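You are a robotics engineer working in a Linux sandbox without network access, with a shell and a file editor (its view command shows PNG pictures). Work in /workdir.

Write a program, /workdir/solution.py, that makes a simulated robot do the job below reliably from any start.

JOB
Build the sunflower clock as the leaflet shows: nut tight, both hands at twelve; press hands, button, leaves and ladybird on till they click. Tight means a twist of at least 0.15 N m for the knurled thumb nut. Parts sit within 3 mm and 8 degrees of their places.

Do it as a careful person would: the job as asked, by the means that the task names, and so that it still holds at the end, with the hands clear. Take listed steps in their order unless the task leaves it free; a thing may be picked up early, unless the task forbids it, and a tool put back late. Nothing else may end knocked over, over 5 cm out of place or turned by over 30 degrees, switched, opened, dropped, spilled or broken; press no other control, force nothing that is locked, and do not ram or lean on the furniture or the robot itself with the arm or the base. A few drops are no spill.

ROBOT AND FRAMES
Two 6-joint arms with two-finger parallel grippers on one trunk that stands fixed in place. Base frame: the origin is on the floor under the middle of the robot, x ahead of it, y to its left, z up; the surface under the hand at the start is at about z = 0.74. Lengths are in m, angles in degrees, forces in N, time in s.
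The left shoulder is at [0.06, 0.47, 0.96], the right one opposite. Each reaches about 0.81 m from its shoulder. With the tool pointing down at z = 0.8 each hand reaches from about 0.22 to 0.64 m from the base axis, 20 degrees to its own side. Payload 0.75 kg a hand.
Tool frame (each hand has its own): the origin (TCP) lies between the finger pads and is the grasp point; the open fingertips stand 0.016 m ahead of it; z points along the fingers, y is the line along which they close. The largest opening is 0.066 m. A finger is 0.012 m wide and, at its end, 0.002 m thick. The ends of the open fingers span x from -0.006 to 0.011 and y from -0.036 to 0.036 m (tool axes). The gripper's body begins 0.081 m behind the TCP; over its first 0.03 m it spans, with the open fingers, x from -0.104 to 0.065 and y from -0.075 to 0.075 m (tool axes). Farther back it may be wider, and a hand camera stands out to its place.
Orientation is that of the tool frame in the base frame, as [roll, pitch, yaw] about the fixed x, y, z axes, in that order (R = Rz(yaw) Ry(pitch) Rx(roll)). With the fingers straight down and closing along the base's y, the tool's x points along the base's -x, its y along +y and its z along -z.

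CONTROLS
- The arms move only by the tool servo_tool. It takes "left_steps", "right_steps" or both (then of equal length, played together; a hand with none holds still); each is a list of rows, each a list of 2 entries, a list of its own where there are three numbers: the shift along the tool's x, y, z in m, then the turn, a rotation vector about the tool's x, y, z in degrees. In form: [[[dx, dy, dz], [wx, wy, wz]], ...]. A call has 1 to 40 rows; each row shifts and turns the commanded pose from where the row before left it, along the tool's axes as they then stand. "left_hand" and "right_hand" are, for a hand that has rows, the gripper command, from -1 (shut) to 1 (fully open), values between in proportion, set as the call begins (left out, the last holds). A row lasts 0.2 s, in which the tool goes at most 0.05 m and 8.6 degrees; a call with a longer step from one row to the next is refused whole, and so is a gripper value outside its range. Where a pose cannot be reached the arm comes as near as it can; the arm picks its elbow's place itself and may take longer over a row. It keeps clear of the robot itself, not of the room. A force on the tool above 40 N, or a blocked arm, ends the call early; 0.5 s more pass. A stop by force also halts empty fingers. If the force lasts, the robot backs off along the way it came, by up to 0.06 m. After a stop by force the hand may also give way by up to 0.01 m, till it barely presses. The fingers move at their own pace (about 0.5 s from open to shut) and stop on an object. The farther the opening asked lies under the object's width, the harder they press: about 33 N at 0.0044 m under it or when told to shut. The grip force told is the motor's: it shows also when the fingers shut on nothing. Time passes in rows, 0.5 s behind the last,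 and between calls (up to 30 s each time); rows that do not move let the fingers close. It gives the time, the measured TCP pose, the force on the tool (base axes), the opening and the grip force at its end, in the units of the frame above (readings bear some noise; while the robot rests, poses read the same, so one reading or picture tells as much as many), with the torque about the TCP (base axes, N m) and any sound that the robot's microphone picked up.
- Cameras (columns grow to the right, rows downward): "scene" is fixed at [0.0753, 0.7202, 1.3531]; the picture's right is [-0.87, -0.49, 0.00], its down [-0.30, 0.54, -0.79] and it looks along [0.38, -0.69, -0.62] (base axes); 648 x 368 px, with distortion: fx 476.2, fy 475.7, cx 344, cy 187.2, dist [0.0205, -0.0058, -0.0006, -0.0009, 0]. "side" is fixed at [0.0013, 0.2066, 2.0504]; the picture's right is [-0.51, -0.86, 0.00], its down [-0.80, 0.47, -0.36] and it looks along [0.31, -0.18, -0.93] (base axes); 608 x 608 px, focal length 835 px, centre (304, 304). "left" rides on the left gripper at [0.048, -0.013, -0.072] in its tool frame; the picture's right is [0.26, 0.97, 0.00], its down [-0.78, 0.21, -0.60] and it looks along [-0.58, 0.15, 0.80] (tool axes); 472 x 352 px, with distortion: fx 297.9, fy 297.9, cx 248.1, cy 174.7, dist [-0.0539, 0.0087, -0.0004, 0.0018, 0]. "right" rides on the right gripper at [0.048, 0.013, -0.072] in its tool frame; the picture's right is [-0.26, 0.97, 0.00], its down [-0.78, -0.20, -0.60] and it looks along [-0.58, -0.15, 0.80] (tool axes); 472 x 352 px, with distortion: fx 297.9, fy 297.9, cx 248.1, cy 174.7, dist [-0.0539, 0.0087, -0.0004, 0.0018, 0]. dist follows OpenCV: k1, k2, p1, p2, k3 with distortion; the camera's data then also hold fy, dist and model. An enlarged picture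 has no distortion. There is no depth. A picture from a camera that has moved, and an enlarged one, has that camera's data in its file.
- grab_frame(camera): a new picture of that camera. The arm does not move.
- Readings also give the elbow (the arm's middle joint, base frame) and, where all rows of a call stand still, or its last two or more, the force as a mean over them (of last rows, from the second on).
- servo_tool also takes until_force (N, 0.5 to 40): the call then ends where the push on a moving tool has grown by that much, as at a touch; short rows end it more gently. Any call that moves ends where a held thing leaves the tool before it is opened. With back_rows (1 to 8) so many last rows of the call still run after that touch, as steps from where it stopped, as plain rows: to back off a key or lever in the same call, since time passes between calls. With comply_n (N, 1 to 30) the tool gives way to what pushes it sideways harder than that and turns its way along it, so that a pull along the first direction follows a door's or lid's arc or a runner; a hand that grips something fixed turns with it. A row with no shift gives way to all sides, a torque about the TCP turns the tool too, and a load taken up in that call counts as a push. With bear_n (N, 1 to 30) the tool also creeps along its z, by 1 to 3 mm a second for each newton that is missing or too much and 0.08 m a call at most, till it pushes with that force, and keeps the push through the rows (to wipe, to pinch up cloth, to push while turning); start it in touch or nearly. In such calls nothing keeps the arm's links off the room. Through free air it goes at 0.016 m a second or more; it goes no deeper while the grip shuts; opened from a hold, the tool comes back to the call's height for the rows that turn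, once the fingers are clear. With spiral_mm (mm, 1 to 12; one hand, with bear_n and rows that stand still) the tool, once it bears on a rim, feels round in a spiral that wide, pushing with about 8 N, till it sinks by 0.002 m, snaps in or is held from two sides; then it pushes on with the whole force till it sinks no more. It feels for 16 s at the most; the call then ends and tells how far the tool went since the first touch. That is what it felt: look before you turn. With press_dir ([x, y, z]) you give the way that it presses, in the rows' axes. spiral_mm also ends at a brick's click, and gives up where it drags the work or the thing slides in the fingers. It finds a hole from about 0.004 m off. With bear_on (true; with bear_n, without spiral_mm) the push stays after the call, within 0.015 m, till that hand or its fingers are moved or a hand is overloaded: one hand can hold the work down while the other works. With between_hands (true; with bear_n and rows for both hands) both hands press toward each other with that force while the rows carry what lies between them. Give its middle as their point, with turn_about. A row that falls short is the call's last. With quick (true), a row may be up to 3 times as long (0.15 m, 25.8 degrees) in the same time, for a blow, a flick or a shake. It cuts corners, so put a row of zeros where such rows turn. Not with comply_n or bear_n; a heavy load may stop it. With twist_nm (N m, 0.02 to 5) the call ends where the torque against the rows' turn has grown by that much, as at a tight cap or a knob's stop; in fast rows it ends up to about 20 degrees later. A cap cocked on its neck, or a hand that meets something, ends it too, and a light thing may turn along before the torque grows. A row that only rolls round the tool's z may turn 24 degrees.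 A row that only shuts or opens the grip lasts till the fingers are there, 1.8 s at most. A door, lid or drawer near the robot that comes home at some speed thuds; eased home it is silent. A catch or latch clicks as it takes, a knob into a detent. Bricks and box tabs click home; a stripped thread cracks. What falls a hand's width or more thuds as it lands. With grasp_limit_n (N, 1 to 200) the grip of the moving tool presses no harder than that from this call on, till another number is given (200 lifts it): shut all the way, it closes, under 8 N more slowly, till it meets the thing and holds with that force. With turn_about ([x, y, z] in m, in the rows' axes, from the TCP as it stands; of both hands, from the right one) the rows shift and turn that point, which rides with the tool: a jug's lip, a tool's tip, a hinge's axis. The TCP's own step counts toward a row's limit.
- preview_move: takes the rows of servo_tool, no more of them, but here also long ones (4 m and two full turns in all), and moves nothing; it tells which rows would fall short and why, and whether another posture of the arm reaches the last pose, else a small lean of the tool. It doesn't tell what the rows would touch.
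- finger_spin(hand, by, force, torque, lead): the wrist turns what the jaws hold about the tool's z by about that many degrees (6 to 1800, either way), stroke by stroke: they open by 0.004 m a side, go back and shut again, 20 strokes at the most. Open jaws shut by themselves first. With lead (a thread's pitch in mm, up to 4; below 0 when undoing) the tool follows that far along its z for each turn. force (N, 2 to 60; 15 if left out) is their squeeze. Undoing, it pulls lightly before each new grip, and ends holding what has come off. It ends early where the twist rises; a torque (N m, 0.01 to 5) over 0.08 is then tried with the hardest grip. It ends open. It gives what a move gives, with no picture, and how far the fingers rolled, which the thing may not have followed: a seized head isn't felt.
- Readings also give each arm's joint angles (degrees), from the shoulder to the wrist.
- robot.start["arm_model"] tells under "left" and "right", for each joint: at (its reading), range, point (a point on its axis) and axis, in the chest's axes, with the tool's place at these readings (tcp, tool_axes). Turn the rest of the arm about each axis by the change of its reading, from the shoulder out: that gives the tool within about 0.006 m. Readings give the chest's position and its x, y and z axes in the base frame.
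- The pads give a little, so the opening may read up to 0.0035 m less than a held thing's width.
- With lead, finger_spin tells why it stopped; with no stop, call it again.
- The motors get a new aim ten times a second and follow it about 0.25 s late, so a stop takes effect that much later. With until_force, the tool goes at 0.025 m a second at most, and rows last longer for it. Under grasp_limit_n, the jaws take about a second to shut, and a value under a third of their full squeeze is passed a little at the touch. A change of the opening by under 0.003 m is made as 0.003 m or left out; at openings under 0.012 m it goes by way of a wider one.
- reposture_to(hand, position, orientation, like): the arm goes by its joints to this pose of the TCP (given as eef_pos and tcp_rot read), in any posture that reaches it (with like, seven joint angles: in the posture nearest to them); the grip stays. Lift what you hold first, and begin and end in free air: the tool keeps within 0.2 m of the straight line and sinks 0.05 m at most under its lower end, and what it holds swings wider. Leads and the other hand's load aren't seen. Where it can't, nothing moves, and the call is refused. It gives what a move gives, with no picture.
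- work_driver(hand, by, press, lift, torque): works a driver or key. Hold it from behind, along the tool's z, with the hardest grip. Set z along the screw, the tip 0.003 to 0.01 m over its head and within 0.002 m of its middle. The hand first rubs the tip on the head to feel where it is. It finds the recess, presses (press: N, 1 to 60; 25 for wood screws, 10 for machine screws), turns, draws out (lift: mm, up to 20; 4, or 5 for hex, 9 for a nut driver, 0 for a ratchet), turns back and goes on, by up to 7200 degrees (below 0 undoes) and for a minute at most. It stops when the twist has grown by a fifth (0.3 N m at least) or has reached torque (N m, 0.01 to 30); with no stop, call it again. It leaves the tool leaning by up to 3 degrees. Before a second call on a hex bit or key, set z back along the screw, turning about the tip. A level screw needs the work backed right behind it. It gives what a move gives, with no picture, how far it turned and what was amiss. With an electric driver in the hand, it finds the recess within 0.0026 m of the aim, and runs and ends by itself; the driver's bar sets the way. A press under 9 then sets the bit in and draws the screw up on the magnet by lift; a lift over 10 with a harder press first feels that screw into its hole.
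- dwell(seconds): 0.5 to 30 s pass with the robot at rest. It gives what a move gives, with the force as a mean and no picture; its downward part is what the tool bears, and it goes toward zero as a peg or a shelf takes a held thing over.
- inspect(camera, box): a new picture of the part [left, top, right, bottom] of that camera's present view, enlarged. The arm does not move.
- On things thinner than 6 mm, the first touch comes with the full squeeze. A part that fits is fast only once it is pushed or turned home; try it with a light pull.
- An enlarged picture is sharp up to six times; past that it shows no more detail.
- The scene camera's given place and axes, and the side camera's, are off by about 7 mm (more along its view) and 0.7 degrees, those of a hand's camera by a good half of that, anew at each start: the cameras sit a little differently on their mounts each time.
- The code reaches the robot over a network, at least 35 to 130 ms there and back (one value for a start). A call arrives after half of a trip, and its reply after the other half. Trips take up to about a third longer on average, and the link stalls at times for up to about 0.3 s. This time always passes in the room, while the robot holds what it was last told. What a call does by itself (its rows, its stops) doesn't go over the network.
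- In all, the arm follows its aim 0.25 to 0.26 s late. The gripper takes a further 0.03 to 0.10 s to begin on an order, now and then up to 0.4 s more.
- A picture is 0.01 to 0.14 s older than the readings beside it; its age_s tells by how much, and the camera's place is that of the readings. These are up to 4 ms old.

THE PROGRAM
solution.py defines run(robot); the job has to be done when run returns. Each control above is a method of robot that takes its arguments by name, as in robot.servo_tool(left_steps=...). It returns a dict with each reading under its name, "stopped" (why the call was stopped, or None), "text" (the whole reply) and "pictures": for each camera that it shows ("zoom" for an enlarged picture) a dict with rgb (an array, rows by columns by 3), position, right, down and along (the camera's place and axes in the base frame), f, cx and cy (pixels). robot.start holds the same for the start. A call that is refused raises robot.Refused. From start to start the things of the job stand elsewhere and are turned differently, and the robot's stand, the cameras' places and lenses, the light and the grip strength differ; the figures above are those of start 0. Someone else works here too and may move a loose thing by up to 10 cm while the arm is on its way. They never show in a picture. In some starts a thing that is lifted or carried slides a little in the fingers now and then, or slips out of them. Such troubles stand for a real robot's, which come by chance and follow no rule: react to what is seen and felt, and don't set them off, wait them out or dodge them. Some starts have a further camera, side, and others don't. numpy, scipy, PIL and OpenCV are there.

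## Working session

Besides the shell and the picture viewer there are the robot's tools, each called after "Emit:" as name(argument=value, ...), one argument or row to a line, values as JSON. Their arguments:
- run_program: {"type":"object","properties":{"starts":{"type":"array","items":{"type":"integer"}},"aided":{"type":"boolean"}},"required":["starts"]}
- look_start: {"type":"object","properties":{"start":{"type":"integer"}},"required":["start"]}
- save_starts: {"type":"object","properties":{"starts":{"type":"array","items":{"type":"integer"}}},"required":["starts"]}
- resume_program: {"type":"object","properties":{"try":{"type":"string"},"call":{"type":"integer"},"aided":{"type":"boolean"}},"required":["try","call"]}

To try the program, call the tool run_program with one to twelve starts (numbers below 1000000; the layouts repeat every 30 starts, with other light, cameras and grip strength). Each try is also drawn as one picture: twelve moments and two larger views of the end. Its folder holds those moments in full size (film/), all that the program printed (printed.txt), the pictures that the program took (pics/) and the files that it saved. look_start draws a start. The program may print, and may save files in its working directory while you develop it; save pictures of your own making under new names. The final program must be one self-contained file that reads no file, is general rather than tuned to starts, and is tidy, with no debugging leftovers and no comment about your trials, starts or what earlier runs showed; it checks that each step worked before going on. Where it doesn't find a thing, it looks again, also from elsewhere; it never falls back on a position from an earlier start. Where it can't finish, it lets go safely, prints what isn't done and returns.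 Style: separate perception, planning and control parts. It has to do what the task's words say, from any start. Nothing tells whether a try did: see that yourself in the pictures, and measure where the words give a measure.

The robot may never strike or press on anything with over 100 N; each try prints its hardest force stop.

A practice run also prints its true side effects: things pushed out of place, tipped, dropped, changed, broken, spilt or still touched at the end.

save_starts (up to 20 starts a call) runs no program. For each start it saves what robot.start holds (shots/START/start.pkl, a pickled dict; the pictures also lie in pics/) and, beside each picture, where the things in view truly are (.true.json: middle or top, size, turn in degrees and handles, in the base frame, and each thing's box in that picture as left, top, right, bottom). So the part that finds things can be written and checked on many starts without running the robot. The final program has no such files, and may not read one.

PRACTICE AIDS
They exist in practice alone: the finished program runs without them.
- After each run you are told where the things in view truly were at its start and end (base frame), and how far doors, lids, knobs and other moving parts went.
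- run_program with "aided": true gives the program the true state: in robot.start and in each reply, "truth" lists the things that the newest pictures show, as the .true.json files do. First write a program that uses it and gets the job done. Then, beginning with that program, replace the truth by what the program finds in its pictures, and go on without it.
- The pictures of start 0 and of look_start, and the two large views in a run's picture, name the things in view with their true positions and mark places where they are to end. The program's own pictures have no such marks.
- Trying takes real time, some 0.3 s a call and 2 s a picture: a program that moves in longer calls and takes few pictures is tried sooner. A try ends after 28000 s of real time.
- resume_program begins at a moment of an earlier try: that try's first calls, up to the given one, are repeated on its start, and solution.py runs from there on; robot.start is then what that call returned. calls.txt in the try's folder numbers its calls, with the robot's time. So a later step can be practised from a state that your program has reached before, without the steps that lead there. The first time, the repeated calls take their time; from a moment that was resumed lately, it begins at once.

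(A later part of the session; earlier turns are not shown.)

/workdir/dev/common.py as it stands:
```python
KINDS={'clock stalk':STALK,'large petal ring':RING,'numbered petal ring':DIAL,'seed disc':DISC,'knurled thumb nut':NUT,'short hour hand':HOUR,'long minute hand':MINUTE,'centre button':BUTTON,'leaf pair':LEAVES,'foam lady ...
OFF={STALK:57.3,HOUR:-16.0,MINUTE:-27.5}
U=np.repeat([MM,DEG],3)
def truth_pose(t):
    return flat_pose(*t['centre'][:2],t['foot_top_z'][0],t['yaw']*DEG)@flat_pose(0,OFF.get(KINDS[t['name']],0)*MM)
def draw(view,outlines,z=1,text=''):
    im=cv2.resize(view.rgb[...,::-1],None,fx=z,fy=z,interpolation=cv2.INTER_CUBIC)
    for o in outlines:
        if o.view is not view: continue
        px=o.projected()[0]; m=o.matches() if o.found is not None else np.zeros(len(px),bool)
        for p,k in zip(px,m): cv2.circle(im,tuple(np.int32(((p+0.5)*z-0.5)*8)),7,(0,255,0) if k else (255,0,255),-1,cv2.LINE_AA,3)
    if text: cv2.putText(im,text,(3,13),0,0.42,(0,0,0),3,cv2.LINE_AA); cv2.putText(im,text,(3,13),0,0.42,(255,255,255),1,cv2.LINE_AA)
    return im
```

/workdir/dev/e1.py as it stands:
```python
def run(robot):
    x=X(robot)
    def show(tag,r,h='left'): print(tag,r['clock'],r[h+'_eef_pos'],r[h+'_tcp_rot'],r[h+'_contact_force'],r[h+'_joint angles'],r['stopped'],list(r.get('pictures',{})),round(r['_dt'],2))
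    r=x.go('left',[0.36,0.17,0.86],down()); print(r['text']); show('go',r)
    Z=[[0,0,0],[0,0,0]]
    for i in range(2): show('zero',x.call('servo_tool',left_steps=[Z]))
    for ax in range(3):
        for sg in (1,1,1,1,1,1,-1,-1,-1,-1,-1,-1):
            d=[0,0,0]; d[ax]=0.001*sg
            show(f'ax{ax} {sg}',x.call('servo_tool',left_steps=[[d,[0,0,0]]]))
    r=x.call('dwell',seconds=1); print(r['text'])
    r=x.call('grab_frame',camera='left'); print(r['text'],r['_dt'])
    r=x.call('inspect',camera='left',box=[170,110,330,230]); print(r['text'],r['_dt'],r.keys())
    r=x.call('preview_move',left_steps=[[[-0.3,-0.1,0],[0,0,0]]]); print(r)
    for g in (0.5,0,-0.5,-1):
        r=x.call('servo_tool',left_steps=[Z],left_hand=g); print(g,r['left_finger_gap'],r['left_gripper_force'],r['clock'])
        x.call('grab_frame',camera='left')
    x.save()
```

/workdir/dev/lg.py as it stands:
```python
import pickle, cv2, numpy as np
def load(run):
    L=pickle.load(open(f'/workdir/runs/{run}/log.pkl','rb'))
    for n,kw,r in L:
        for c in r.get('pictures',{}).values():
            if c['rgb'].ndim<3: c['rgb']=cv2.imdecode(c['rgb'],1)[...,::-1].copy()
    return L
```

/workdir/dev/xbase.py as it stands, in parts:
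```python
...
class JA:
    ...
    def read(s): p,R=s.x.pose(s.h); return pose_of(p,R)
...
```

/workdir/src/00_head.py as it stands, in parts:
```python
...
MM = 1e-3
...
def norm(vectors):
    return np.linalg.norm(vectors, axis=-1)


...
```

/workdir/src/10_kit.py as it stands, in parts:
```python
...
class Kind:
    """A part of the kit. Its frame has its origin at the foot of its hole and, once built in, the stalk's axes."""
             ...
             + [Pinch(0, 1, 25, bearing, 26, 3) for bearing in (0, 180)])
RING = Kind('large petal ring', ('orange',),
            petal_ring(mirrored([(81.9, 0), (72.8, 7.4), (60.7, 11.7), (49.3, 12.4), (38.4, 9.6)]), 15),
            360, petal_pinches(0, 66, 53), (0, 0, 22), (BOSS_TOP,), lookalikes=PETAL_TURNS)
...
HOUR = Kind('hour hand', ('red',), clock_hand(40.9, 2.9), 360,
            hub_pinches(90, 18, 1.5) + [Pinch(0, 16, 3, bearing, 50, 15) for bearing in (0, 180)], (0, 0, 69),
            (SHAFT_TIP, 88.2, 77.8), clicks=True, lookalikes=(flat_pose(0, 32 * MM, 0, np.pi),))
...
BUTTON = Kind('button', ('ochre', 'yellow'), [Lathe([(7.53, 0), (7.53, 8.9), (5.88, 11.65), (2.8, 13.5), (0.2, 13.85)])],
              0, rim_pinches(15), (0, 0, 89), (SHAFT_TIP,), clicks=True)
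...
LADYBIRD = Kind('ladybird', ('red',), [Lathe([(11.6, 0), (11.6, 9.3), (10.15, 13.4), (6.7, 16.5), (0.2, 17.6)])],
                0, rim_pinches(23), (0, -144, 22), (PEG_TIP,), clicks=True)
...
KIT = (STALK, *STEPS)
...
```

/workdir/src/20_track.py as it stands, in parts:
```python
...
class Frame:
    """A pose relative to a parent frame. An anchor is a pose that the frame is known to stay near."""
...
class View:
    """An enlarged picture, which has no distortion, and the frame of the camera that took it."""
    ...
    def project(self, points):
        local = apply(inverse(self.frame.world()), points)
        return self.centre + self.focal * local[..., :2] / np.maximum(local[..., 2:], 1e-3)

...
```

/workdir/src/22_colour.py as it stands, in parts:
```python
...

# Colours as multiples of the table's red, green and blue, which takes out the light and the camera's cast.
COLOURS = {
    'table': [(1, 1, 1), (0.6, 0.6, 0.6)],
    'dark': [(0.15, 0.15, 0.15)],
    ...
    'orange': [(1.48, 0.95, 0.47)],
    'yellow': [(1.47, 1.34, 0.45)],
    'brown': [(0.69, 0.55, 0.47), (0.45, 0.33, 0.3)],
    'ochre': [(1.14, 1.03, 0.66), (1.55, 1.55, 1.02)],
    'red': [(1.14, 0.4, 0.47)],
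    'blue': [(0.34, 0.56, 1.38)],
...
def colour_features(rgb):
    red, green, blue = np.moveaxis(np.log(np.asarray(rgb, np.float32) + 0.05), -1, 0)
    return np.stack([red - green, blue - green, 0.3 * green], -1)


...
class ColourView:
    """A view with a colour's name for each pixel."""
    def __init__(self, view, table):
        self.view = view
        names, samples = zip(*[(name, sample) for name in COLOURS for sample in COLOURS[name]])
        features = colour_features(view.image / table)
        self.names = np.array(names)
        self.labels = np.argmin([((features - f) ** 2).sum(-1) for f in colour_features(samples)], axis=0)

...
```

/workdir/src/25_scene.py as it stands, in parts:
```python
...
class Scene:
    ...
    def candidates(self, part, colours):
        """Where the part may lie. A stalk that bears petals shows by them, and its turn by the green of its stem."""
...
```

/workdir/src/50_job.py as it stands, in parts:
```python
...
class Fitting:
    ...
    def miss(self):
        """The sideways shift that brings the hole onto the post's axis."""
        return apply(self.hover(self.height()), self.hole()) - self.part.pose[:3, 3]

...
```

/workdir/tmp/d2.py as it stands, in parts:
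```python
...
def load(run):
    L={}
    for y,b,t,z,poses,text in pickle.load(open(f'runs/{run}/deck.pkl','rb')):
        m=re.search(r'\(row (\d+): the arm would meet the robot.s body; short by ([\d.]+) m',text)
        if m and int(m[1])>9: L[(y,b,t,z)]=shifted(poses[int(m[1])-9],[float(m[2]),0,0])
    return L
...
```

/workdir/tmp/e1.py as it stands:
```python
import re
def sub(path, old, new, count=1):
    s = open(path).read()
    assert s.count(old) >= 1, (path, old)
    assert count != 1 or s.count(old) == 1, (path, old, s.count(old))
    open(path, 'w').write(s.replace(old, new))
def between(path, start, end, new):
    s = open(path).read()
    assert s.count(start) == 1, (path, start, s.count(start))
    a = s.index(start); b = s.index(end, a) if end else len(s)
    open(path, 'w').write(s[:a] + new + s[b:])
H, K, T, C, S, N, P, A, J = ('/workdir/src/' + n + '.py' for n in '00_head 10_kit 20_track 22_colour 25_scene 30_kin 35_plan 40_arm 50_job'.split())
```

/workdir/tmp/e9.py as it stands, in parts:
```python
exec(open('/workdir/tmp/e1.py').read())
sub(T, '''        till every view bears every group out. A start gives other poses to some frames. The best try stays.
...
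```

View /workdir/tmp/a.png

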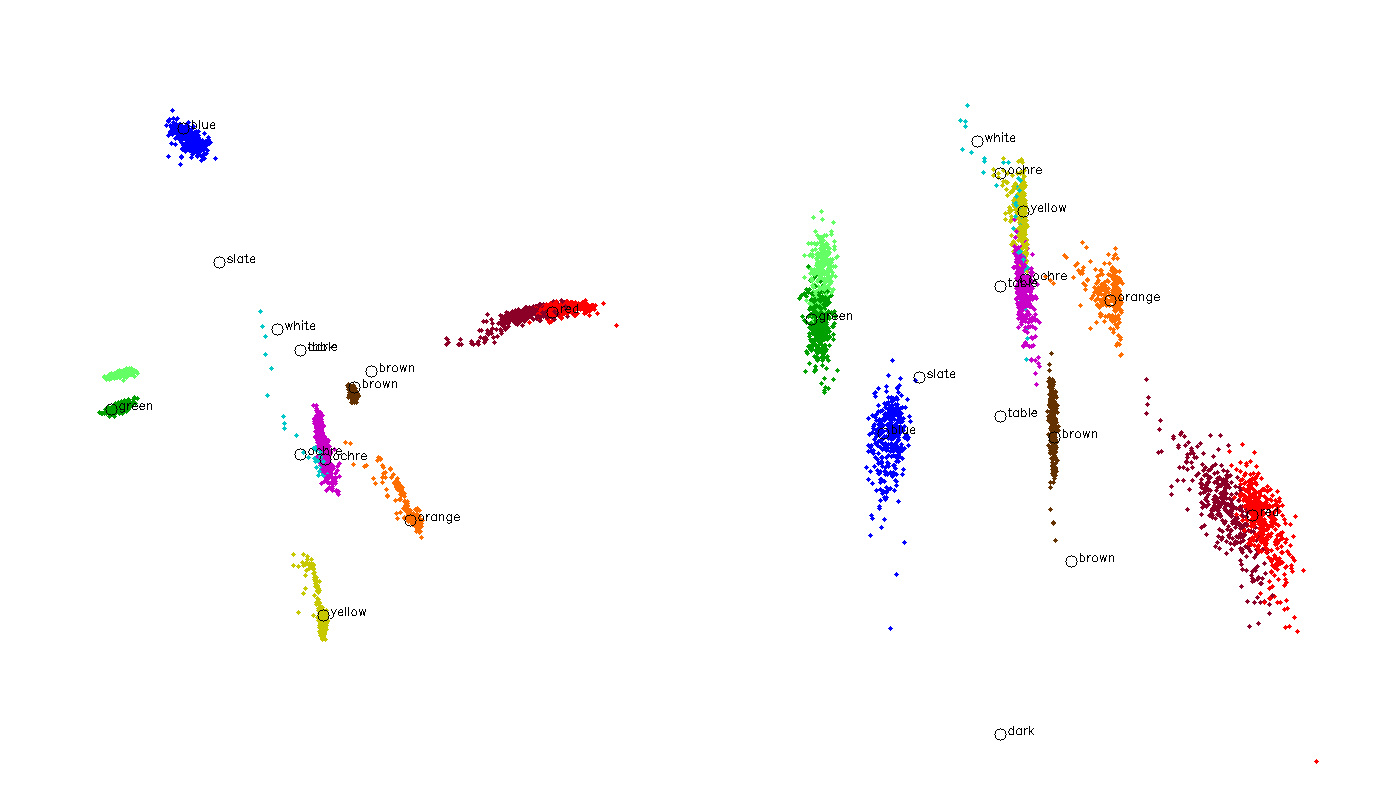

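```bash
cd /workdir; cp -r src old/src_g; cat > tmp/c5.py <<'E'
exec(open('/workdir/dev/nw.py').read())
import collections
res=sum((pickle.load(open(f'tmp/colres{k}.pkl','rb')) for k in (0,1)),[])
K={k.name:k for k in KIT}
by=collections.defaultdict(list)
for r in res: by[r[2]].append(r)
hit=collections.Counter(); tot=collections.Counter(); false=collections.Counter(); miss=collections.defaultdict(list); n=0
for f in sorted(by):
    rgb,foc,cen,W,table,side,truth,bodies=pickle.load(open('tmp/col/'+f,'rb'))
    view=View(dict(rgb=rgb,f=foc,cx=cen[0]+.5,cy=cen[1]+.5),Frame(by[f][0][8])); c=ColourView(view,table); n+=1
    here={r[3]:r for r in by[f]}
    for k in KIT:
        cands=c.candidates(k)[:3]
        t=next(t for nme,t in truth.items() if KINDS.get(nme) is k) if any(KINDS.get(nme) is k for nme in truth) else None
        if t is None: continue
        d=[norm((p-truth_pose(t))[:2,3]) for p in cands]
        false[k.name]+=sum(x>0.04 for x in d)
        if k.name in here:
            tot[k.name]+=1; ok=any(norm((p-here[k.name][6])[:2,3])<0.015 for p in cands); hit[k.name]+=ok
            if not ok: miss[k.name].append(f[:-4])
print(n)
for k in KIT: print(f'{k.name:22s} hit {hit[k.name]}/{tot[k.name]} false {false[k.name]}',miss[k.name][:8])
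E
OMP_NUM_THREADS=1 python3 tmp/c5.py > tmp/c5_old.txt &
sleep 3
python3 - <<'E'
exec(open('/workdir/tmp/e1.py').read())
sub(C,"""# Colours as multiples of the table's red, green and blue, which takes out the light and the camera's cast.
""","""# Colours as multiples of the table's red, green and blue, which takes out the light and the camera's cast.
# Further samples stand for a colour in shade or under glare.
""")
sub(C,"'yellow': [(1.47, 1.34, 0.45)],","'yellow': [(1.47, 1.34, 0.45), (1.5, 1.45, 0.62)],")
sub(C,"'red': [(1.14, 0.4, 0.47)],","'red': [(1.14, 0.4, 0.47), (1.15, 0.6, 0.65)],")
sub(C,"""        self.labels = np.argmin([((features - f) ** 2).sum(-1) for f in colour_features(samples)], axis=0)""",
"""        shown = colour_features(np.minimum(samples, 255 / table))
        self.labels = np.argmin([((features - sample) ** 2).sum(-1) for sample in shown], axis=0)""")
sub(K,"RING = Kind('large petal ring', ('orange',),","RING = Kind('large petal ring', ('orange', 'ochre'),")
E
OMP_NUM_THREADS=1 python3 tmp/c5.py > tmp/c5_new.txt; wait; cat tmp/c5_old.txt tmp/c5_new.txt; python3 tmp/c4.py | grep -v worst
```

```text
785
stalk                  hit 325/368 false 28 ['12_0091', '13_0098', '13_0109', '15_0094', '17_0136', '22_0111', '22_0124', '26_0080']
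large petal ring       hit 250/262 false 0 ['20_0181', '21_0039', '21_0054', '21_0152', '21_0167', '23_0096', '35_0037', '35_0062']
numbered petal ring    hit 303/303 false 0 []
seed disc              hit 359/360 false 223 ['17_0136']
thumb nut              hit 73/73 false 1419 []
hour hand              hit 379/381 false 825 ['18_0123', '78_0121']
minute hand            hit 352/353 false 27 ['11_0104']
button                 hit 319/319 false 1639 []
leaf pair              hit 236/236 false 656 []
ladybird               hit 336/348 false 865 ['16_0160', '17_0136', '18_0176', '24_0107', '29_0081', '32_0174', '54_0107', '62_0172']
785
stalk                  hit 325/368 false 28 ['12_0091', '13_0098', '13_0109', '15_0094', '17_0136', '22_0111', '22_0124', '26_0080']
large petal ring       hit 260/262 false 0 ['20_0181', '21_0167']
numbered petal ring    hit 303/303 false 0 []
seed disc              hit 359/360 false 201 ['17_0136']
thumb nut              hit 73/73 false 1451 []
hour hand              hit 371/381 false 835 ['0_0058', '15_0061', '18_0123', '24_0094', '28_0160', '4_0094', '54_0094', '64_0092']
minute hand            hit 352/353 false 27 ['11_0104']
button                 hit 318/319 false 1663 ['74_0115']
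leaf pair              hit 236/236 false 657 []
ladybird               hit 337/348 false 876 ['16_0160', '19_0108', '28_0208', '2_0170', '32_0174', '4_0168', '54_0107', '62_0172']
table pct [[112.56  97.16  72.25]
 [130.95 113.15  87.62]
 [152.84 132.24 103.86]
 [178.37 157.68 127.91]
 [202.77 175.08 135.78]]
r/g [1.   1.07 1.15 1.21 1.29] b/g [0.72 0.74 0.78 0.84 0.88]
stalk 368 share pct [0.74 0.78 0.8  0.83 0.85] green:0.85 table:0.10 ochre:0.03 dark:0.02 brown:0.01 
large petal ring 262 share pct [0.85 0.88 0.92 0.95 0.97] orange:0.87 ochre:0.09 brown:0.03 dark:0.01 table:0.00 
numbered petal ring 303 share pct [0.91 0.92 0.93 0.95 0.96] yellow:0.96 ochre:0.04 dark:0.00 orange:0.00 brown:0.00 
seed disc 360 share pct [0.86 0.91 0.92 0.93 0.95] brown:0.94 table:0.05 dark:0.01 ochre:0.00 
thumb nut 73 share pct [0.89 0.92 0.96 0.98 1.  ] ochre:0.91 white:0.07 table:0.01 brown:0.00 
hour hand 381 share pct [0.97 0.98 0.98 0.99 0.99] red:0.99 brown:0.01 table:0.00 dark:0.00 
minute hand 353 share pct [0.71 0.76 0.78 0.8  0.83] blue:0.83 slate:0.16 dark:0.00 table:0.00 white:0.00 
button 319 share pct [0.61 0.67 0.72 0.81 0.91] ochre:0.86 table:0.07 brown:0.03 orange:0.02 yellow:0.01 
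leaf pair 236 share pct [0.86 0.9  0.92 0.93 0.94] green:0.94 white:0.05 table:0.01 dark:0.00 slate:0.00 
ladybird 348 share pct [0.67 0.7  0.75 0.8  0.86] red:0.85 brown:0.15 table:0.00 
```

```bash
cd /workdir; cat > tmp/c6.py <<'E'
exec(open('/workdir/dev/nw.py').read())
import collections
res=sum((pickle.load(open(f'tmp/colres{k}.pkl','rb')) for k in (0,1)),[])
PAL={'table':(150,150,150),'dark':(0,0,0),'white':(255,255,255),'green':(0,200,0),'orange':(255,128,0),'yellow':(255,255,0),'brown':(100,50,0),'ochre':(180,160,60),'red':(255,0,0),'blue':(0,0,255),'slate':(90,130,200)}
tiles=[]
for kind,fs in ((HOUR,['0_0058', '15_0061', '18_0123', '24_0094', '28_0160', '4_0094', '54_0094', '64_0092']),(LADYBIRD,['16_0160', '19_0108', '28_0208', '2_0170', '32_0174', '4_0168', '54_0107', '62_0172']),(BUTTON,['74_0115']),(RING,['20_0181','21_0167'])):
  for f in fs:
    r=next(r for r in res if r[2]==f+'.pkl' and r[3]==kind.name)
    rgb,foc,cen,W,table,side,truth,bodies=pickle.load(open('tmp/col/'+f+'.pkl','rb'))
    view=View(dict(rgb=rgb,f=foc,cx=cen[0]+.5,cy=cen[1]+.5),Frame(r[8])); c=ColourView(view,table)
    print(kind.name,f,[round(norm((p-r[6])[:2,3])/MM) for p in c.candidates(kind)])
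    lab=np.array([PAL[n] for n in c.names],np.uint8)[c.labels]
    px=view.project(r[6][:3,3]); s=200 if kind is RING else 100
    tiles.append(cv2.resize(np.hstack([cv2.getRectSubPix(i,(s,s),tuple(map(float,px))) for i in (rgb,lab)]),(300,150)))
tiles+=[tiles[0]*0]*(-len(tiles)%4)
cv2.imwrite('tmp/a.png',np.vstack([np.hstack(tiles[i:i+4]) for i in range(0,len(tiles),4)])[...,::-1])
E
python3 tmp/c6.py
```

```text
hour hand 0_0058 [29, 337]
hour hand 15_0061 [30]
hour hand 18_0123 [31, 417]
hour hand 24_0094 [29, 396]
hour hand 28_0160 [29, 352]
hour hand 4_0094 [33, 433]
hour hand 54_0094 [29, 397]
hour hand 64_0092 [34, 431]
ladybird 16_0160 [17]
ladybird 19_0108 [15, 426]
ladybird 28_0208 [16, 352]
ladybird 2_0170 [16, 384]
ladybird 32_0174 [16, 384]
ladybird 4_0168 [16]
ladybird 54_0107 [18]
ladybird 62_0172 [17, 384]
button 74_0115 [252, 416, 263, 233, 231, 1]
large petal ring 20_0181 [16]
large petal ring 21_0167 [17]
```

View /workdir/tmp/a.png

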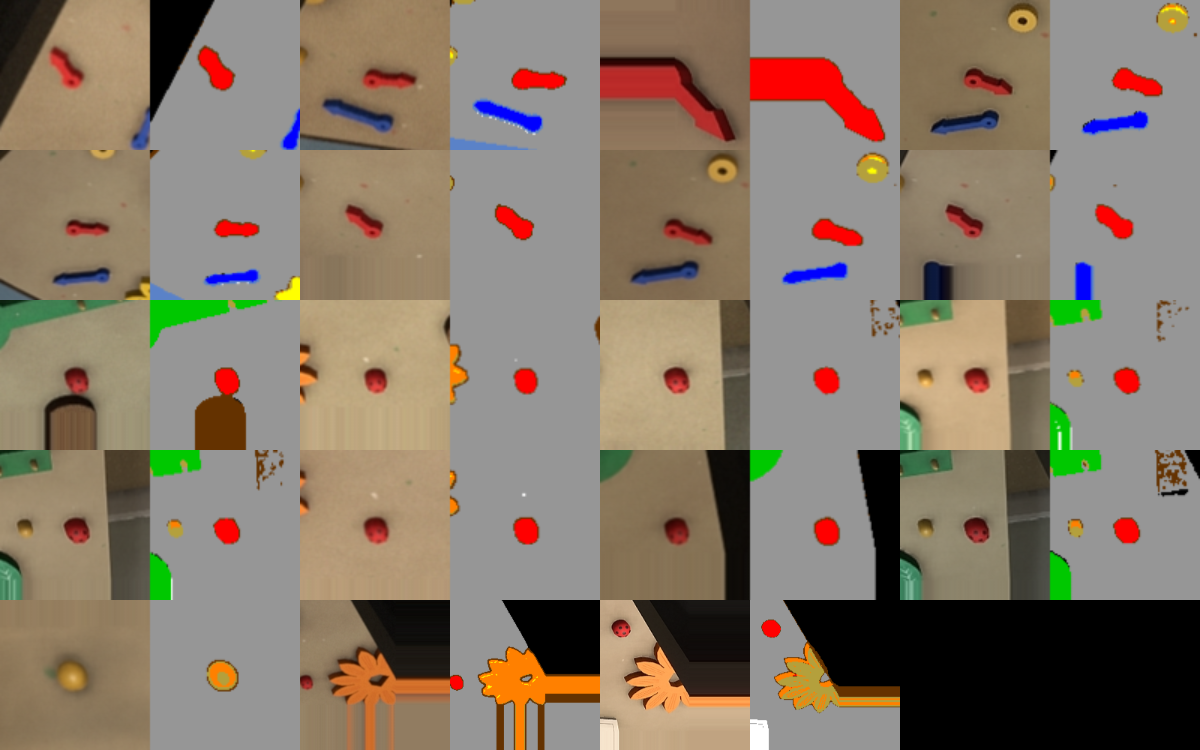

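```bash
cd /workdir; python3 - <<'E'
exec(open('/workdir/tmp/e1.py').read())
sub(C,"""        shown = colour_features(np.minimum(samples, 255 / table))
        self.labels = np.argmin([((features - sample) ** 2).sum(-1) for sample in shown], axis=0)""","""        self.labels = np.argmin([((features - f) ** 2).sum(-1) for f in colour_features(samples)], axis=0)""")
E
OMP_NUM_THREADS=1 python3 tmp/c5.py | cut -c1-70; cat src/50_job.py
```

```text
785
stalk                  hit 325/368 false 28 ['12_0091', '13_0098', '13
large petal ring       hit 260/262 false 0 ['20_0181', '21_0167']
numbered petal ring    hit 303/303 false 0 []
seed disc              hit 359/360 false 201 ['17_0136']
thumb nut              hit 73/73 false 1451 []
hour hand              hit 371/381 false 834 ['0_0058', '15_0061', '18
minute hand            hit 352/353 false 27 ['11_0104']
button                 hit 319/319 false 1662 []
leaf pair              hit 236/236 false 656 []
ladybird               hit 337/348 false 876 ['16_0160', '19_0108', '2


# =============================================================================
# Control: finding, carrying and setting down
# =============================================================================

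class Setback(Exception):
    """A step has not worked; the text says how."""


def require(condition, complaint):
    if not condition:
        raise Setback(complaint)


class Handler:
    """Finds the parts, and moves them about on the table."""
    REST = (0.30, 0.50, 1.05)
    VIEWPOINTS = ([(0.40, 0.28, 1.03), (0.22, 0.30, 1.03), (0.22, 0.10, 1.03), (0.38, 0.12, 1.03),
                   (0.42, 0.18, 0.97, 90), (0.28, 0.06, 0.93, 20), (0.24, 0.20, 1.03, 60)],
                  [(0.30, 0.38, 1.03), (0.30, 0.20, 1.03, -30), (0.42, 0.05, 1.03), (0.20, 0.02, 1.03),
                   (0.30, 0.25, 1.0, 60)])
    SOFT_GRIP = 14

    def __init__(self, robot):
        self.arms = [Arm(robot, side) for side in ('left', 'right')]
        self.scene = Scene(self.arms)
        self.planner = None
        self.origins = {}

    def other(self, arm):
        return self.arms[arm is self.arms[0]]

    def calibrate(self, arm):
        for gap, slack in ((FULL_OPENING, 4), (25 * MM, 1)):
            arm.set_gap(gap)
            self.scene.calibrate(arm, slack)

    def tour(self, viewpoints, look):
        for arm in self.arms:
            for viewpoint in viewpoints:
                arm.glide(Planner.viewpoint(arm, *viewpoint))
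                look(arm)
            arm.glide(Planner.viewpoint(arm, *self.REST))

    def survey(self):
        """Looks for all loose parts afresh. While one is in doubt it looks on top of the others, and from elsewhere."""
        scene = self.scene
        for arm in self.arms:
            self.rest(arm)
            arm.set_gap(FULL_OPENING)
        scene.forget_loose()
        looks = (scene.spot, scene.spot_aloft) if self.planner else (scene.spot,)
        for viewpoints, look in itertools.product(self.VIEWPOINTS, looks):
            if scene.doubtful():
                self.tour(viewpoints, look)
        require(scene.stalk.certainty, 'the stalk is not to be seen')
        scene.biases_known = True
        scene.map_strangers()
        scene.review_clock()
        self.planner = self.planner or Planner(scene)

    def travel(self, arm, goal, load=None):
        arm.rebase(arm.joints + arm.lead)
        arm.reset(arm.bias)
        arm.follow(self.planner.way(arm, goal, load))
        require(not arm.reply['stopped'] and norm(arm.pose[:3, 3] - goal[:3, 3]) < 0.03, 'a move has ended early')

    def rest(self, arm):
        goal = Planner.viewpoint(arm, *self.REST)
        if self.planner is None:
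            arm.glide(goal)
        elif norm(arm.pose[:3, 3] - goal[:3, 3]) > 0.05:
            self.travel(arm, goal)

    def sight(self, arm, part, doubt):
        return self.scene.sight(arm, part, doubt) or self.scene.sight(arm, part, 2.5 * doubt)

    def take(self, part, move, force=None):
        """Closes the fingers on a resting part."""
        arm, name = move.arm, part.kind.name
        self.rest(self.other(arm))
        self.travel(arm, backed(part.pose @ move.hold, 0.07))
        arm.set_gap(opening_for(move.pinch))
        require(self.sight(arm, part, 10 * MM) and self.scene.keeps_turn(arm, part), f'the {name} is not where it was')
        arm.settle(backed(part.pose @ move.hold, 0.022), FINGERTIPS, 2 * MM, 5 * MM)
        require(self.sight(arm, part, 3 * MM), f'the {name} is lost from sight')
        for _ in range(4):
            arm.settle(part.pose @ move.hold, FINGERTIPS, 0.9 * MM, MM)
            self.sight(arm, part, 2 * MM)
            error = apply(inverse(part.pose @ move.hold) @ arm.pose, FINGERTIPS) - FINGERTIPS
            if np.abs(error).max() < 1.3 * MM:
                break
        arm.grip(force or (self.SOFT_GRIP if move.pinch.width > 45 else 200))
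        require(-6 < arm.gap / MM - move.pinch.width < 3, f'the fingers have missed the {name}')
        self.scene.sight(arm, part, 3 * MM, tool_slack=floating(0.1, 0.05))
        self.origins[part] = replace(move, hold=inverse(part.pose) @ arm.pose, goal=part.pose)
        part.clicked = False
        part.frame.attach(arm.tool)

    def holds(self, arm, part):
        return arm.gap / MM > 0.6 * self.origins[part].pinch.width

    def check_hold(self, arm, part):
        """Measures the part in the fingers, where it may have slid."""
        require(self.holds(arm, part), f'the {part.kind.name} has slipped out')
        require(any(self.scene.sight_held(arm, part, doubt * MM) for doubt in (2, 6)), f'the {part.kind.name} has slid')

    def pick(self, part, move):
        self.take(part, move)
        move.arm.glide(shifted(move.arm.pose, 0.03 * UP))
        self.check_hold(move.arm, part)

    def set_down(self, part, move):
        arm = move.arm
        arm.glide(shifted(move.goal @ inverse(part.frame.local), -0.004 * UP), 0.3, free=False)
        arm.set_gap(opening_for(move.pinch))
        part.lay_flat()
        arm.glide(shifted(backed(arm.pose, 0.04), 0.01 * UP))

    def shift(self, part, move):
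        """Carries the part to the goal; the stalk is slid there once it bears other parts."""
        require(move, f'there is no way to move the {part.kind.name}')
        if self.scene.riding(part.frame):
            self.take(part, move)
        else:
            self.pick(part, move)
            self.travel(move.arm, shifted(move.goal @ inverse(part.frame.local), 0.02 * UP), part)
            self.check_hold(move.arm, part)
        self.set_down(part, move)
        require(self.sight(move.arm, part, 6 * MM), f'the {part.kind.name} does not lie where it was put')

    def relay(self, part):
        """Moves the part to a place from which it can be built in, or nearer to that."""
        move = self.planner.parking(part, may_displace=part.radius > 0.05)
        require(move, f'there is no place for the {part.kind.name}')
        covered = footprint(part.kind, move.goal)
        for other in self.planner.waiting():
            if other is not part and self.planner.gap(other, covered) < 5 * MM:
                self.shift(other, self.planner.parking(other, [covered]))
        self.shift(part, move)

    def make_room(self, margin):
        for part in self.planner.waiting():
            if is_aloft(part.pose) or self.planner.gap(part, clock_footprint(self.planner.site, part.kind)) < margin:
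                self.relay(part)

    def place_stalk(self, kind):
        """Sees to it that the stalk lies where the hands can do that step, with room for the clock."""
        planner, stalk = self.planner, self.scene.stalk
        for _ in range(4):
            if planner.stalk_is_handy(kind):
                break
            planner.choose_site()
            self.make_room(planner.CLOCK_MARGIN)
            move = planner.transfer(stalk, [planner.site], (0, 15, 25, 33))
            if self.scene.riding(stalk.frame) or (move and move.cost < 14):
                self.shift(stalk, move)
            else:
                self.relay(stalk)
        require(planner.stalk_is_handy(kind), 'the stalk lies out of reach')
        planner.site = stalk.pose
        self.make_room(planner.CLOCK_MARGIN / 2)

    def post_lookout(self, arm, part, busy):
        """Brings the hand to where it sees the part's seat from the side, clear of the other hand's poses."""
        target = apply(self.scene.stalk.pose @ part.kind.seat_pose(), 0.015 * UP)
        arm.set_gap(FULL_OPENING)
        self.travel(arm, self.planner.lookout(arm, target, [self.other(arm).pose, *busy]))
        self.scene.sight(arm, self.scene.stalk, 6 * MM, lying(0.5, 0.3))

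    def inspect_seat(self, part):
        """Measures a part that was left on its post from both sides; returns whether it is seated."""
        for arm in self.arms:
            self.post_lookout(arm, part, [])
        if not self.scene.find_on_post(self.arms, part):
            part.forget()
            raise Setback(f'the {part.kind.name} is not on its post')
        return part.check_seat()

    def stays_on_post(self, arm, part):
        """Whether a part that the hand has brought is threaded on its post, and is not to be taken off again."""
        if part is self.scene.stalk:
            return False
        from_table = self.origins[part].goal[2, 3] < TABLE_Z + 6 * MM
        gate = part.kind.gates[-1] if from_table and self.holds(arm, part) else part.kind.tip
        return self.scene.is_past(part, gate * MM)

    def let_go(self, arm):
        """Frees the hand: a part that is on its post or on the table stays there, any other goes back to where it lay."""
        for part in self.scene.riding(arm.tool):
            origin = self.origins[part]
            if self.stays_on_post(arm, part):
                part.frame.attach(self.scene.stalk.frame)
            elif not self.holds(arm, part):
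                part.forget()
            elif part.pose[2, 3] < TABLE_Z + 6 * MM:
                part.lay_flat()
            else:
                part.frame.local = inverse(origin.hold)
                arm.follow(self.planner.way(arm, shifted(origin.goal @ origin.hold, 0.02 * UP), part))
                self.set_down(part, origin)
        arm.set_gap(min(arm.gap + 10 * MM, FULL_OPENING))
        arm.glide(shifted(arm.pose, UP * max(TABLE_Z + 0.14 - arm.pose[2, 3], 0)))


# =============================================================================
# Control: putting a part on its post
# =============================================================================

class Fitting:
    """One hand brings a part to its seat on the stalk while the other looks on from the side."""
    PRESSES = (20, 26, 30)

    def __init__(self, handler, part, move):
        self.handler, self.scene, self.stalk = handler, handler.scene, handler.scene.stalk
        self.part, self.kind, self.move = part, part.kind, move
        self.arm, self.observer = move.arm, handler.other(move.arm)
        self.seat = inverse(self.stalk.pose) @ move.goal
        self.clicks = self.arm.clicks

    def offset(self):
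        """Where the part is from its seat."""
        return step_between(self.stalk.pose @ self.seat, self.part.pose)

    def height(self):
        return self.seat[2, 3] + self.offset()[2]

    def hole(self):
        """The foot of the part's hole in the tool's frame."""
        return self.part.frame.local[:3, 3]

    def hover(self, height):
        """The tool's pose that has the part over its seat, at that height on the stalk."""
        return self.stalk.pose @ shifted(self.seat, (height - self.seat[2, 3]) * UP) @ inverse(self.part.frame.local)

    def miss(self):
        """The sideways shift that brings the hole onto the post's axis."""
        return apply(self.hover(self.height()), self.hole()) - self.part.pose[:3, 3]

    def guesses(self, doubt):
        """Other ways in which the part may sit in the hand: swung about the fingertips, or along the line of sight."""
        held = self.part.frame.local
        if self.kind in (RING, DIAL):
            return [pose_of(FINGERTIPS, turn((0, angle * DEG, 0))) @ pose_of(-FINGERTIPS) @ held
                    for angle in (np.arange(-12, 12, 2.5) if doubt > 1 else (2, -2, -4, -6))]
        away = unit(self.hole() - self.arm.camera.local[:3, 3])
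        return [shifted(held, depth * MM * away) for depth in ((1.7, -1.7, 3.5, -3.5) if doubt > 1 else ())]

    def look(self, doubts=(0.4, 2)):
        """Measures the part against the clock; a hand that has lost the clock from sight looks for it again."""
        arms = (self.arm, self.observer)
        for doubt in doubts:
            witnesses = self.scene.watch(arms, self.part, floating(doubt, 2 * doubt), self.guesses(doubt))
            if len(witnesses) == 2 and witnesses[self.arm] > 0.55:
                break
            for arm in set(arms).difference(witnesses):
                self.scene.sight(arm, self.stalk, 12 * MM, lying(0.5, 0.3) if witnesses else None)
        yaw = yaw_of(inverse(self.stalk.pose @ self.seat) @ self.part.pose)
        self.seat = self.seat @ flat_pose(0, 0, 0, yaw - self.kind.misturn(yaw))
        self.part.clicked = self.arm.clicks > self.clicks
        require(self.handler.holds(self.arm, self.part), f'the {self.kind.name} has slipped out')
        require(witnesses or self.part.clicked, f'the {self.kind.name} is lost from sight')

    def run(self):
        handler, part, arm = self.handler, self.part, self.arm
        if part.loose:
            handler.pick(part, self.move)
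            handler.travel(arm, self.hover((self.kind.tip + 18) * MM), part)
            handler.check_hold(arm, part)
            require(handler.sight(arm, self.stalk, 10 * MM), 'the stalk is not where it was')
        else:
            handler.take(part, self.move)
        handler.post_lookout(self.observer, part, [self.hover(self.seat[2, 3])])
        self.look((2, 3))
        for gate in self.kind.gates:
            self.pass_gate(gate * MM)
        self.lower()
        if self.kind.clicks and not part.clicked:
            self.press_home()
        self.release()

    def pass_gate(self, gate):
        """Takes the part down past a tip or a shoulder of the post, feeling for the hole where it is nearly in."""
        dipped = False
        for _ in range(8):
            if self.scene.is_past(self.part, gate):
                return
            dipped = not (dipped and norm(self.miss()) < 1.8 * MM)
            if dipped:
                self.aim(gate)
                self.arm.dip(self.hole(), self.height() - gate + 6 * MM, free=False)
            else:
                self.arm.dip(self.hole(), self.height() - gate + 5 * MM, free=False)
                self.arm.feel(self.hole(), self.miss(), 1.5 * MM, self.height() - gate + 2 * MM)
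            self.look()
        require(self.scene.is_past(self.part, gate), f'the {self.kind.name} does not go on')

    def aim(self, gate):
        """Brings the hole just above the gate, to where a dip of the arm takes it through."""
        for _ in range(5):
            above, way = self.height() - gate, self.arm.dip_way(self.hole())
            lands_off = norm((self.miss() - above * way)[:2])
            on_target = 0.5 * MM < above < 8 * MM and lands_off < 0.8 * MM and norm(self.offset()[3:]) < 2.5 * DEG
            if on_target or self.scene.is_past(self.part, gate):
                return
            if above < MM:
                self.arm.dip(self.hole(), above - 3 * MM)
            goal = shifted(self.hover(gate), -(6 if above > 10 * MM else 3) * MM * way)
            self.arm.settle(goal, self.hole(), 0.6 * MM, 1.8 * MM)
            self.look()

    def lower(self):
        """Takes the part down bit by bit till it rests, and turns it the right way."""
        rest, last_gate = self.kind.rest * MM, self.kind.gates[-1] * MM
        for _ in range(4):
            if self.height() < rest + 2.5 * MM and abs(self.offset()[5]) < 1.5 * DEG:
                return
            self.arm.glide(self.hover(self.height() - np.clip(self.height() - rest + 2 * MM, 0, 10 * MM)), 0.25, free=False)
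            self.look()
            require(self.scene.is_past(self.part, last_gate + MM), f'the {self.kind.name} does not go down')

    def square_up(self):
        """Grips a hub anew if it sits askew between the fingers, as it would turn under the press."""
        part, arm, square = self.part, self.arm, self.kind.pinches[0]
        bearing = yaw_of(inverse(part.pose) @ arm.pose @ HANGING)
        skew = wrap(bearing - square.bearing * DEG, np.pi)
        if self.kind.has_hub and abs(skew) > 4 * DEG:
            part.frame.attach(self.stalk.frame)
            arm.set_gap(opening_for(square))
            arm.settle(part.pose @ hold_of(replace(square, bearing=(bearing - skew) / DEG), 0), FINGERTIPS, MM, MM)
            arm.grip()
            part.frame.attach(arm.tool)
            self.look((2, 3))
            self.lower()

    def press_home(self):
        self.square_up()
        for force in self.PRESSES:
            if not self.part.clicked:
                self.arm.press(force)
                self.look()

    def release(self):
        """Lets go, and measures where the part has come to rest."""
        self.part.frame.attach(self.stalk.frame)
        self.arm.set_gap((self.move.pinch.width + 8) * MM)
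        self.arm.glide(shifted(self.arm.pose, 0.03 * UP), 0.5)
        self.scene.find_on_post((self.arm, self.observer), self.part)
        self.part.check_seat()


# =============================================================================
# Control: running the nut down
# =============================================================================

class Tightening:
    """One hand holds the stalk by its stem, and the other turns the nut, stroke by stroke."""
    STROKES = 24
    SWING = 135 * DEG
    TWISTS = (0.25, 0.25, 0.25, 0.25, 0.22, 0.2, 0.18)

    def __init__(self, handler):
        self.handler, self.scene = handler, handler.scene
        self.stalk, self.nut = self.scene.stalk, self.scene.parts[NUT]
        stem = apply(self.stalk.pose, np.array([STEM_END.x, STEM_END.y, 0]) * MM)
        self.holder, self.turner = sorted(handler.arms, key=lambda arm: norm(arm.kinematics.shoulder - stem))

    def look(self):
        arms, nut = (self.turner, self.holder), self.nut
        for _ in range(2):
            if self.scene.watch(arms, nut, [0.3, 0.3, 1, 0.3, 0.3, 5]):
                nut.frame.anchor = nut.on_post(NUT.seat[2] * MM + np.clip(self.gap(), 0, NUT.thread * MM))
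                return
            for arm in arms:
                self.scene.sight(arm, self.stalk, 10 * MM)
        raise Setback('the thumb nut is lost from sight')

    def gap(self):
        """How far the nut is from the disc."""
        return self.nut.frame.local[2, 3] - NUT.seat[2] * MM

    def round_nut(self, yaw):
        """The tool's pose that has the nut between the fingertips."""
        hold = hold_of(Pinch(0, 0, max(3 - self.gap() / MM, 1.5), 0, 26), 0)
        return flat_pose(*self.nut.pose[:3, 3], yaw) @ hold

    def centre(self):
        turner = self.turner
        for _ in range(3):
            self.look()
            goal = self.round_nut(yaw_of(turner.pose @ HANGING))
            miss = norm(apply(goal, FINGERTIPS) - apply(turner.pose, FINGERTIPS))
            turner.settle(goal, FINGERTIPS, MM, 1.2 * MM)
            if miss < 5 * MM:
                return

    def stroke(self, twist):
        """Turns the nut as far as the wrist goes; returns whether that twist has stopped it within a quarter turn."""
        turner = self.turner
        turner.roll_to(-self.SWING)
        self.centre()
        turner.grip()
        if turner.gap > 20 * MM:
            turner.roll_to(self.SWING, twist_nm=twist)
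        stopped = turner.gap > 20 * MM and 'torque' in (turner.reply['stopped'] or '')
        turner.set_gap(40 * MM)
        return stopped and turner.joints[5] < 90 * DEG - self.SWING

    def run_down(self):
        """Turns the nut till it is tight. Once it is down, less twist is asked by and by, as the fingers may slip."""
        twists = list(self.TWISTS)
        for _ in range(self.STROKES):
            if self.stroke(twists[0]) and self.gap() < 1.5 * MM:
                return
            if self.gap() < 0.7 * MM:
                twists = twists[1:] or twists
        raise Setback('the thumb nut does not get tight')

    def run(self):
        handler, holder, turner = self.handler, self.holder, self.turner
        handler.take(self.stalk, Move(0, holder, STEM_END, hold_of(STEM_END, 42)), handler.SOFT_GRIP)
        facing = bearing_of(turner.kinematics.shoulder - self.nut.pose[:3, 3])
        handler.travel(turner, shifted(self.round_nut(facing), 0.06 * UP))
        turner.set_gap(40 * MM)
        require(self.scene.sight(turner, self.stalk, 6 * MM, lying(0.5, 0.3)), 'the stalk is not where it was')
        turner.settle(shifted(self.round_nut(facing), 0.015 * UP), FINGERTIPS, 2 * MM, 4 * MM)
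        self.run_down()
        self.nut.frame.local = self.nut.frame.anchor = self.nut.on_post(NUT.seat[2] * MM)
        for arm in (turner, holder):
            handler.let_go(arm)


# =============================================================================
# Control: the job
# =============================================================================

class Job:
    SETBACKS = 14

    def __init__(self, robot):
        self.troubles = (Setback, robot.Refused)
        self.handler = Handler(robot)
        self.scene = self.handler.scene
        self.tight = False

    def undone(self):
        return [kind for kind in STEPS if not self.scene.parts[kind].seated or (kind is NUT and not self.tight)]

    def build_in(self, part):
        handler = self.handler
        require(part.certainty, f'the {part.kind.name} is not to be seen')
        for attempt in range(4):
            move = handler.planner.mounting(part)
            if not part.loose or (move and move.cost < 7 + 2 * attempt):
                break
            handler.relay(part)
        for _ in range(3):
            if part.loose or not handler.inspect_seat(part):
                move = handler.planner.mounting(part)
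                require(move, f'the {part.kind.name} lies out of reach')
                Fitting(handler, part, move).run()
            if part.seated:
                return
        raise Setback(f'the {part.kind.name} is not home')

    def step(self, kind):
        part = self.scene.parts[kind]
        self.handler.place_stalk(kind)
        if part.seated:
            Tightening(self.handler).run()
            self.tight = True
        else:
            self.build_in(part)

    def attempt(self, action, *arguments):
        """Runs the action; returns whether it went well, and says so if it did not."""
        try:
            action(*arguments)
        except self.troubles as trouble:
            print(f'Setback: {trouble}.')
            return False
        return True

    def build(self):
        self.handler.survey()
        while self.undone():
            self.step(self.undone()[0])

    def run(self):
        handler = self.handler
        for arm in handler.arms:
            self.attempt(handler.calibrate, arm)
        for _ in range(self.SETBACKS):
            if self.attempt(self.build):
                break
            for arm in handler.arms:
                self.attempt(handler.let_go, arm)
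        for arm in handler.arms:
            self.attempt(handler.rest, arm)
        undone = ', '.join(kind.name for kind in self.undone())
        print(f'Not done: {undone}.' if undone else 'The clock is built.')


def run(robot):
    Job(robot).run()
```

```bash
cd /workdir; for r in 66 77 79 80 82; do echo == $r; grep -n -B4 -E '!!|Traceback' runs/037_start$r/log.txt | cut -c1-230; done; for r in runs/037*; do echo $r $(grep -E 'twist_nm.*STOP' $r/log.txt | sed -E "s/.*twist_nm': ([0-9.]+).*M (\[[^]]*\]).*/\1 \2/" | tr '\n' ';'); done
```

```text
== 66
365-[617]   . servo_ r 6  t 639.40 F [-0.2, 0.8, 1.6]  M [-0.09, 0.1, -0.01] gap 44.40  
366-[617]    settled [-0.9  0.   0.6] 0.3
367-[619]   ? FAILED sight_thumb 0.00 tries 3
368-[621]   ? FAILED sight_thumb 0.00 tries 3
369:[621] !! setback take the thumb nut is lost from sight
== 77
127-[273]   . servo_ l 6  t 279.80 F [0.4, -0.7, 1.9]  M [0.02, 0.09, -0.03] gap 63.50  
128-[273]    settled [ 1.   0.1 -0.5] 0.2
129-[275]   ? FAILED sight_large 0.04 tries 3
130-[277]   ? FAILED sight_large 0.04 tries 3
131:[277] !! setback take the large petal ring is lost from sight
--
416-[661]   ~ sight_held_thumb 0.78 tries 1
417-[661]    hold [ 0.2  0.   0.6 -0.5  0.7  0.5] gap 25.5
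418-[662]   . repost l 0 {'hand': 'left', 'position': [0.32444566842324124, 0.20533714566213523, 0.8006762229871043], 'orientation': [176.90401764609499, -1.178998310867781, -3.6941206302566476], 'like': [44.148312343212446, 20.38
419-[663]   . servo_ l 23  t 693.40 F [-0.7, 0.3, 0.6]  M [-0.03, 0.04, 0.03] gap 0.00 STOP stopped in row 5 (left hand): the held thing left the tool; the commanded pose is now the measured one stopped in row 5 (left hand): the h
420:[663] !! setback step a move has ended early
== 79
560-[779]   . servo_ r 3  t 1056.00 F [1.3, -0.3, -2.8]  M [-0.02, -0.01, -0.07] gap 36.20  
561-[779]    settled [-1.1  0.2  1.6] 0.3
562-[781]   ? FAILED sight_hour 0.00 tries 3
563-[783]   ? FAILED sight_hour 0.03 tries 3
564:[783] !! setback take the hour hand is lost from sight
== 80
78-[241]   ~ sight_held_stalk 0.73 tries 1
79-[241]    hold [ 0.4  1.  -0.2  0.5 -0.8 -0.3] gap 28.4
80-[242]   . repost l 0 {'hand': 'left', 'position': [0.3976046346543668, -0.0008887708749548556, 0.8068279255912314], 'orientation': [-179.34836093460373, 3.514981330698286, 173.98291056093277], 'like': [55.11676947848915, 54.967
81-[243]   . servo_ l 21  t 228.40 F [2.6, -2.5, 0.7]  M [0.11, 0.02, 0.01] gap 0.00 STOP stopped in row 5 (left hand): the held thing left the tool; the commanded pose is now the measured one stopped in row 5 (left hand): the hel
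82:[243] !! setback place_stalk a move has ended early
== 82
93-[285]   . servo_ l 8  t 291.90 F [-0.6, -0.4, 1.7]  M [0.07, 0.07, 0.0] gap 40.60  
94-[286]   . servo_ l 2 {'left_hand': 0.45} t 293.20 F [-3.8, 4.0, 0.5] [-2.54, 2.89, 0.64] M [-0.08, -0.06, -0.01] gap 47.70  
95-[288]   ? FAILED sight_stalk 0.07 tries 3
96-[290]   ? FAILED sight_stalk 0.09 tries 3
97:[290] !! setback take the stalk is not where it was
--
319-[684]   . servo_ l 14  t 724.90 F [1.9, -3.7, -2.0]  M [0.02, -0.01, 0.0] gap 52.40  
320-[686]   ? FAILED sight_held_seed 0.24 tries 3
321-[688]   ? FAILED sight_held_seed 0.27 tries 3
322-[688]    hold [ 0.1  0.1  0.3  0.4 -0.6  0.4] gap 52.4
323:[688] !! setback step the seed disc has slid
runs/037_start66 0.25 [-0.11, 0.1, -0.19];
runs/037_start72 0.25 [-0.05, 0.14, -0.14];0.25 [0.11, -0.08, -0.07];
runs/037_start73 0.25 [0.12, 0.02, -0.26];
runs/037_start74
runs/037_start75 0.25 [-0.02, -0.02, -0.11];0.25 [0.03, -0.04, -0.27];
runs/037_start76 0.25 [0.04, -0.06, -0.09];0.25 [0.02, -0.02, -0.06];
runs/037_start77 0.25 [0.08, -0.12, -0.12];
runs/037_start78 0.25 [-0.1, 0.13, -0.13];0.25 [-0.13, 0.04, -0.08];
runs/037_start79 0.25 [-0.12, 0.03, -0.23];0.25 [-0.05, 0.04, -0.3];
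runs/037_start80 0.25 [-0.14, 0.03, -0.07];
runs/037_start81 0.25 [-0.11, 0.07, -0.14];
runs/037_start82 0.25 [0.2, -0.06, -0.15];0.25 [0.19, -0.06, -0.11];
```

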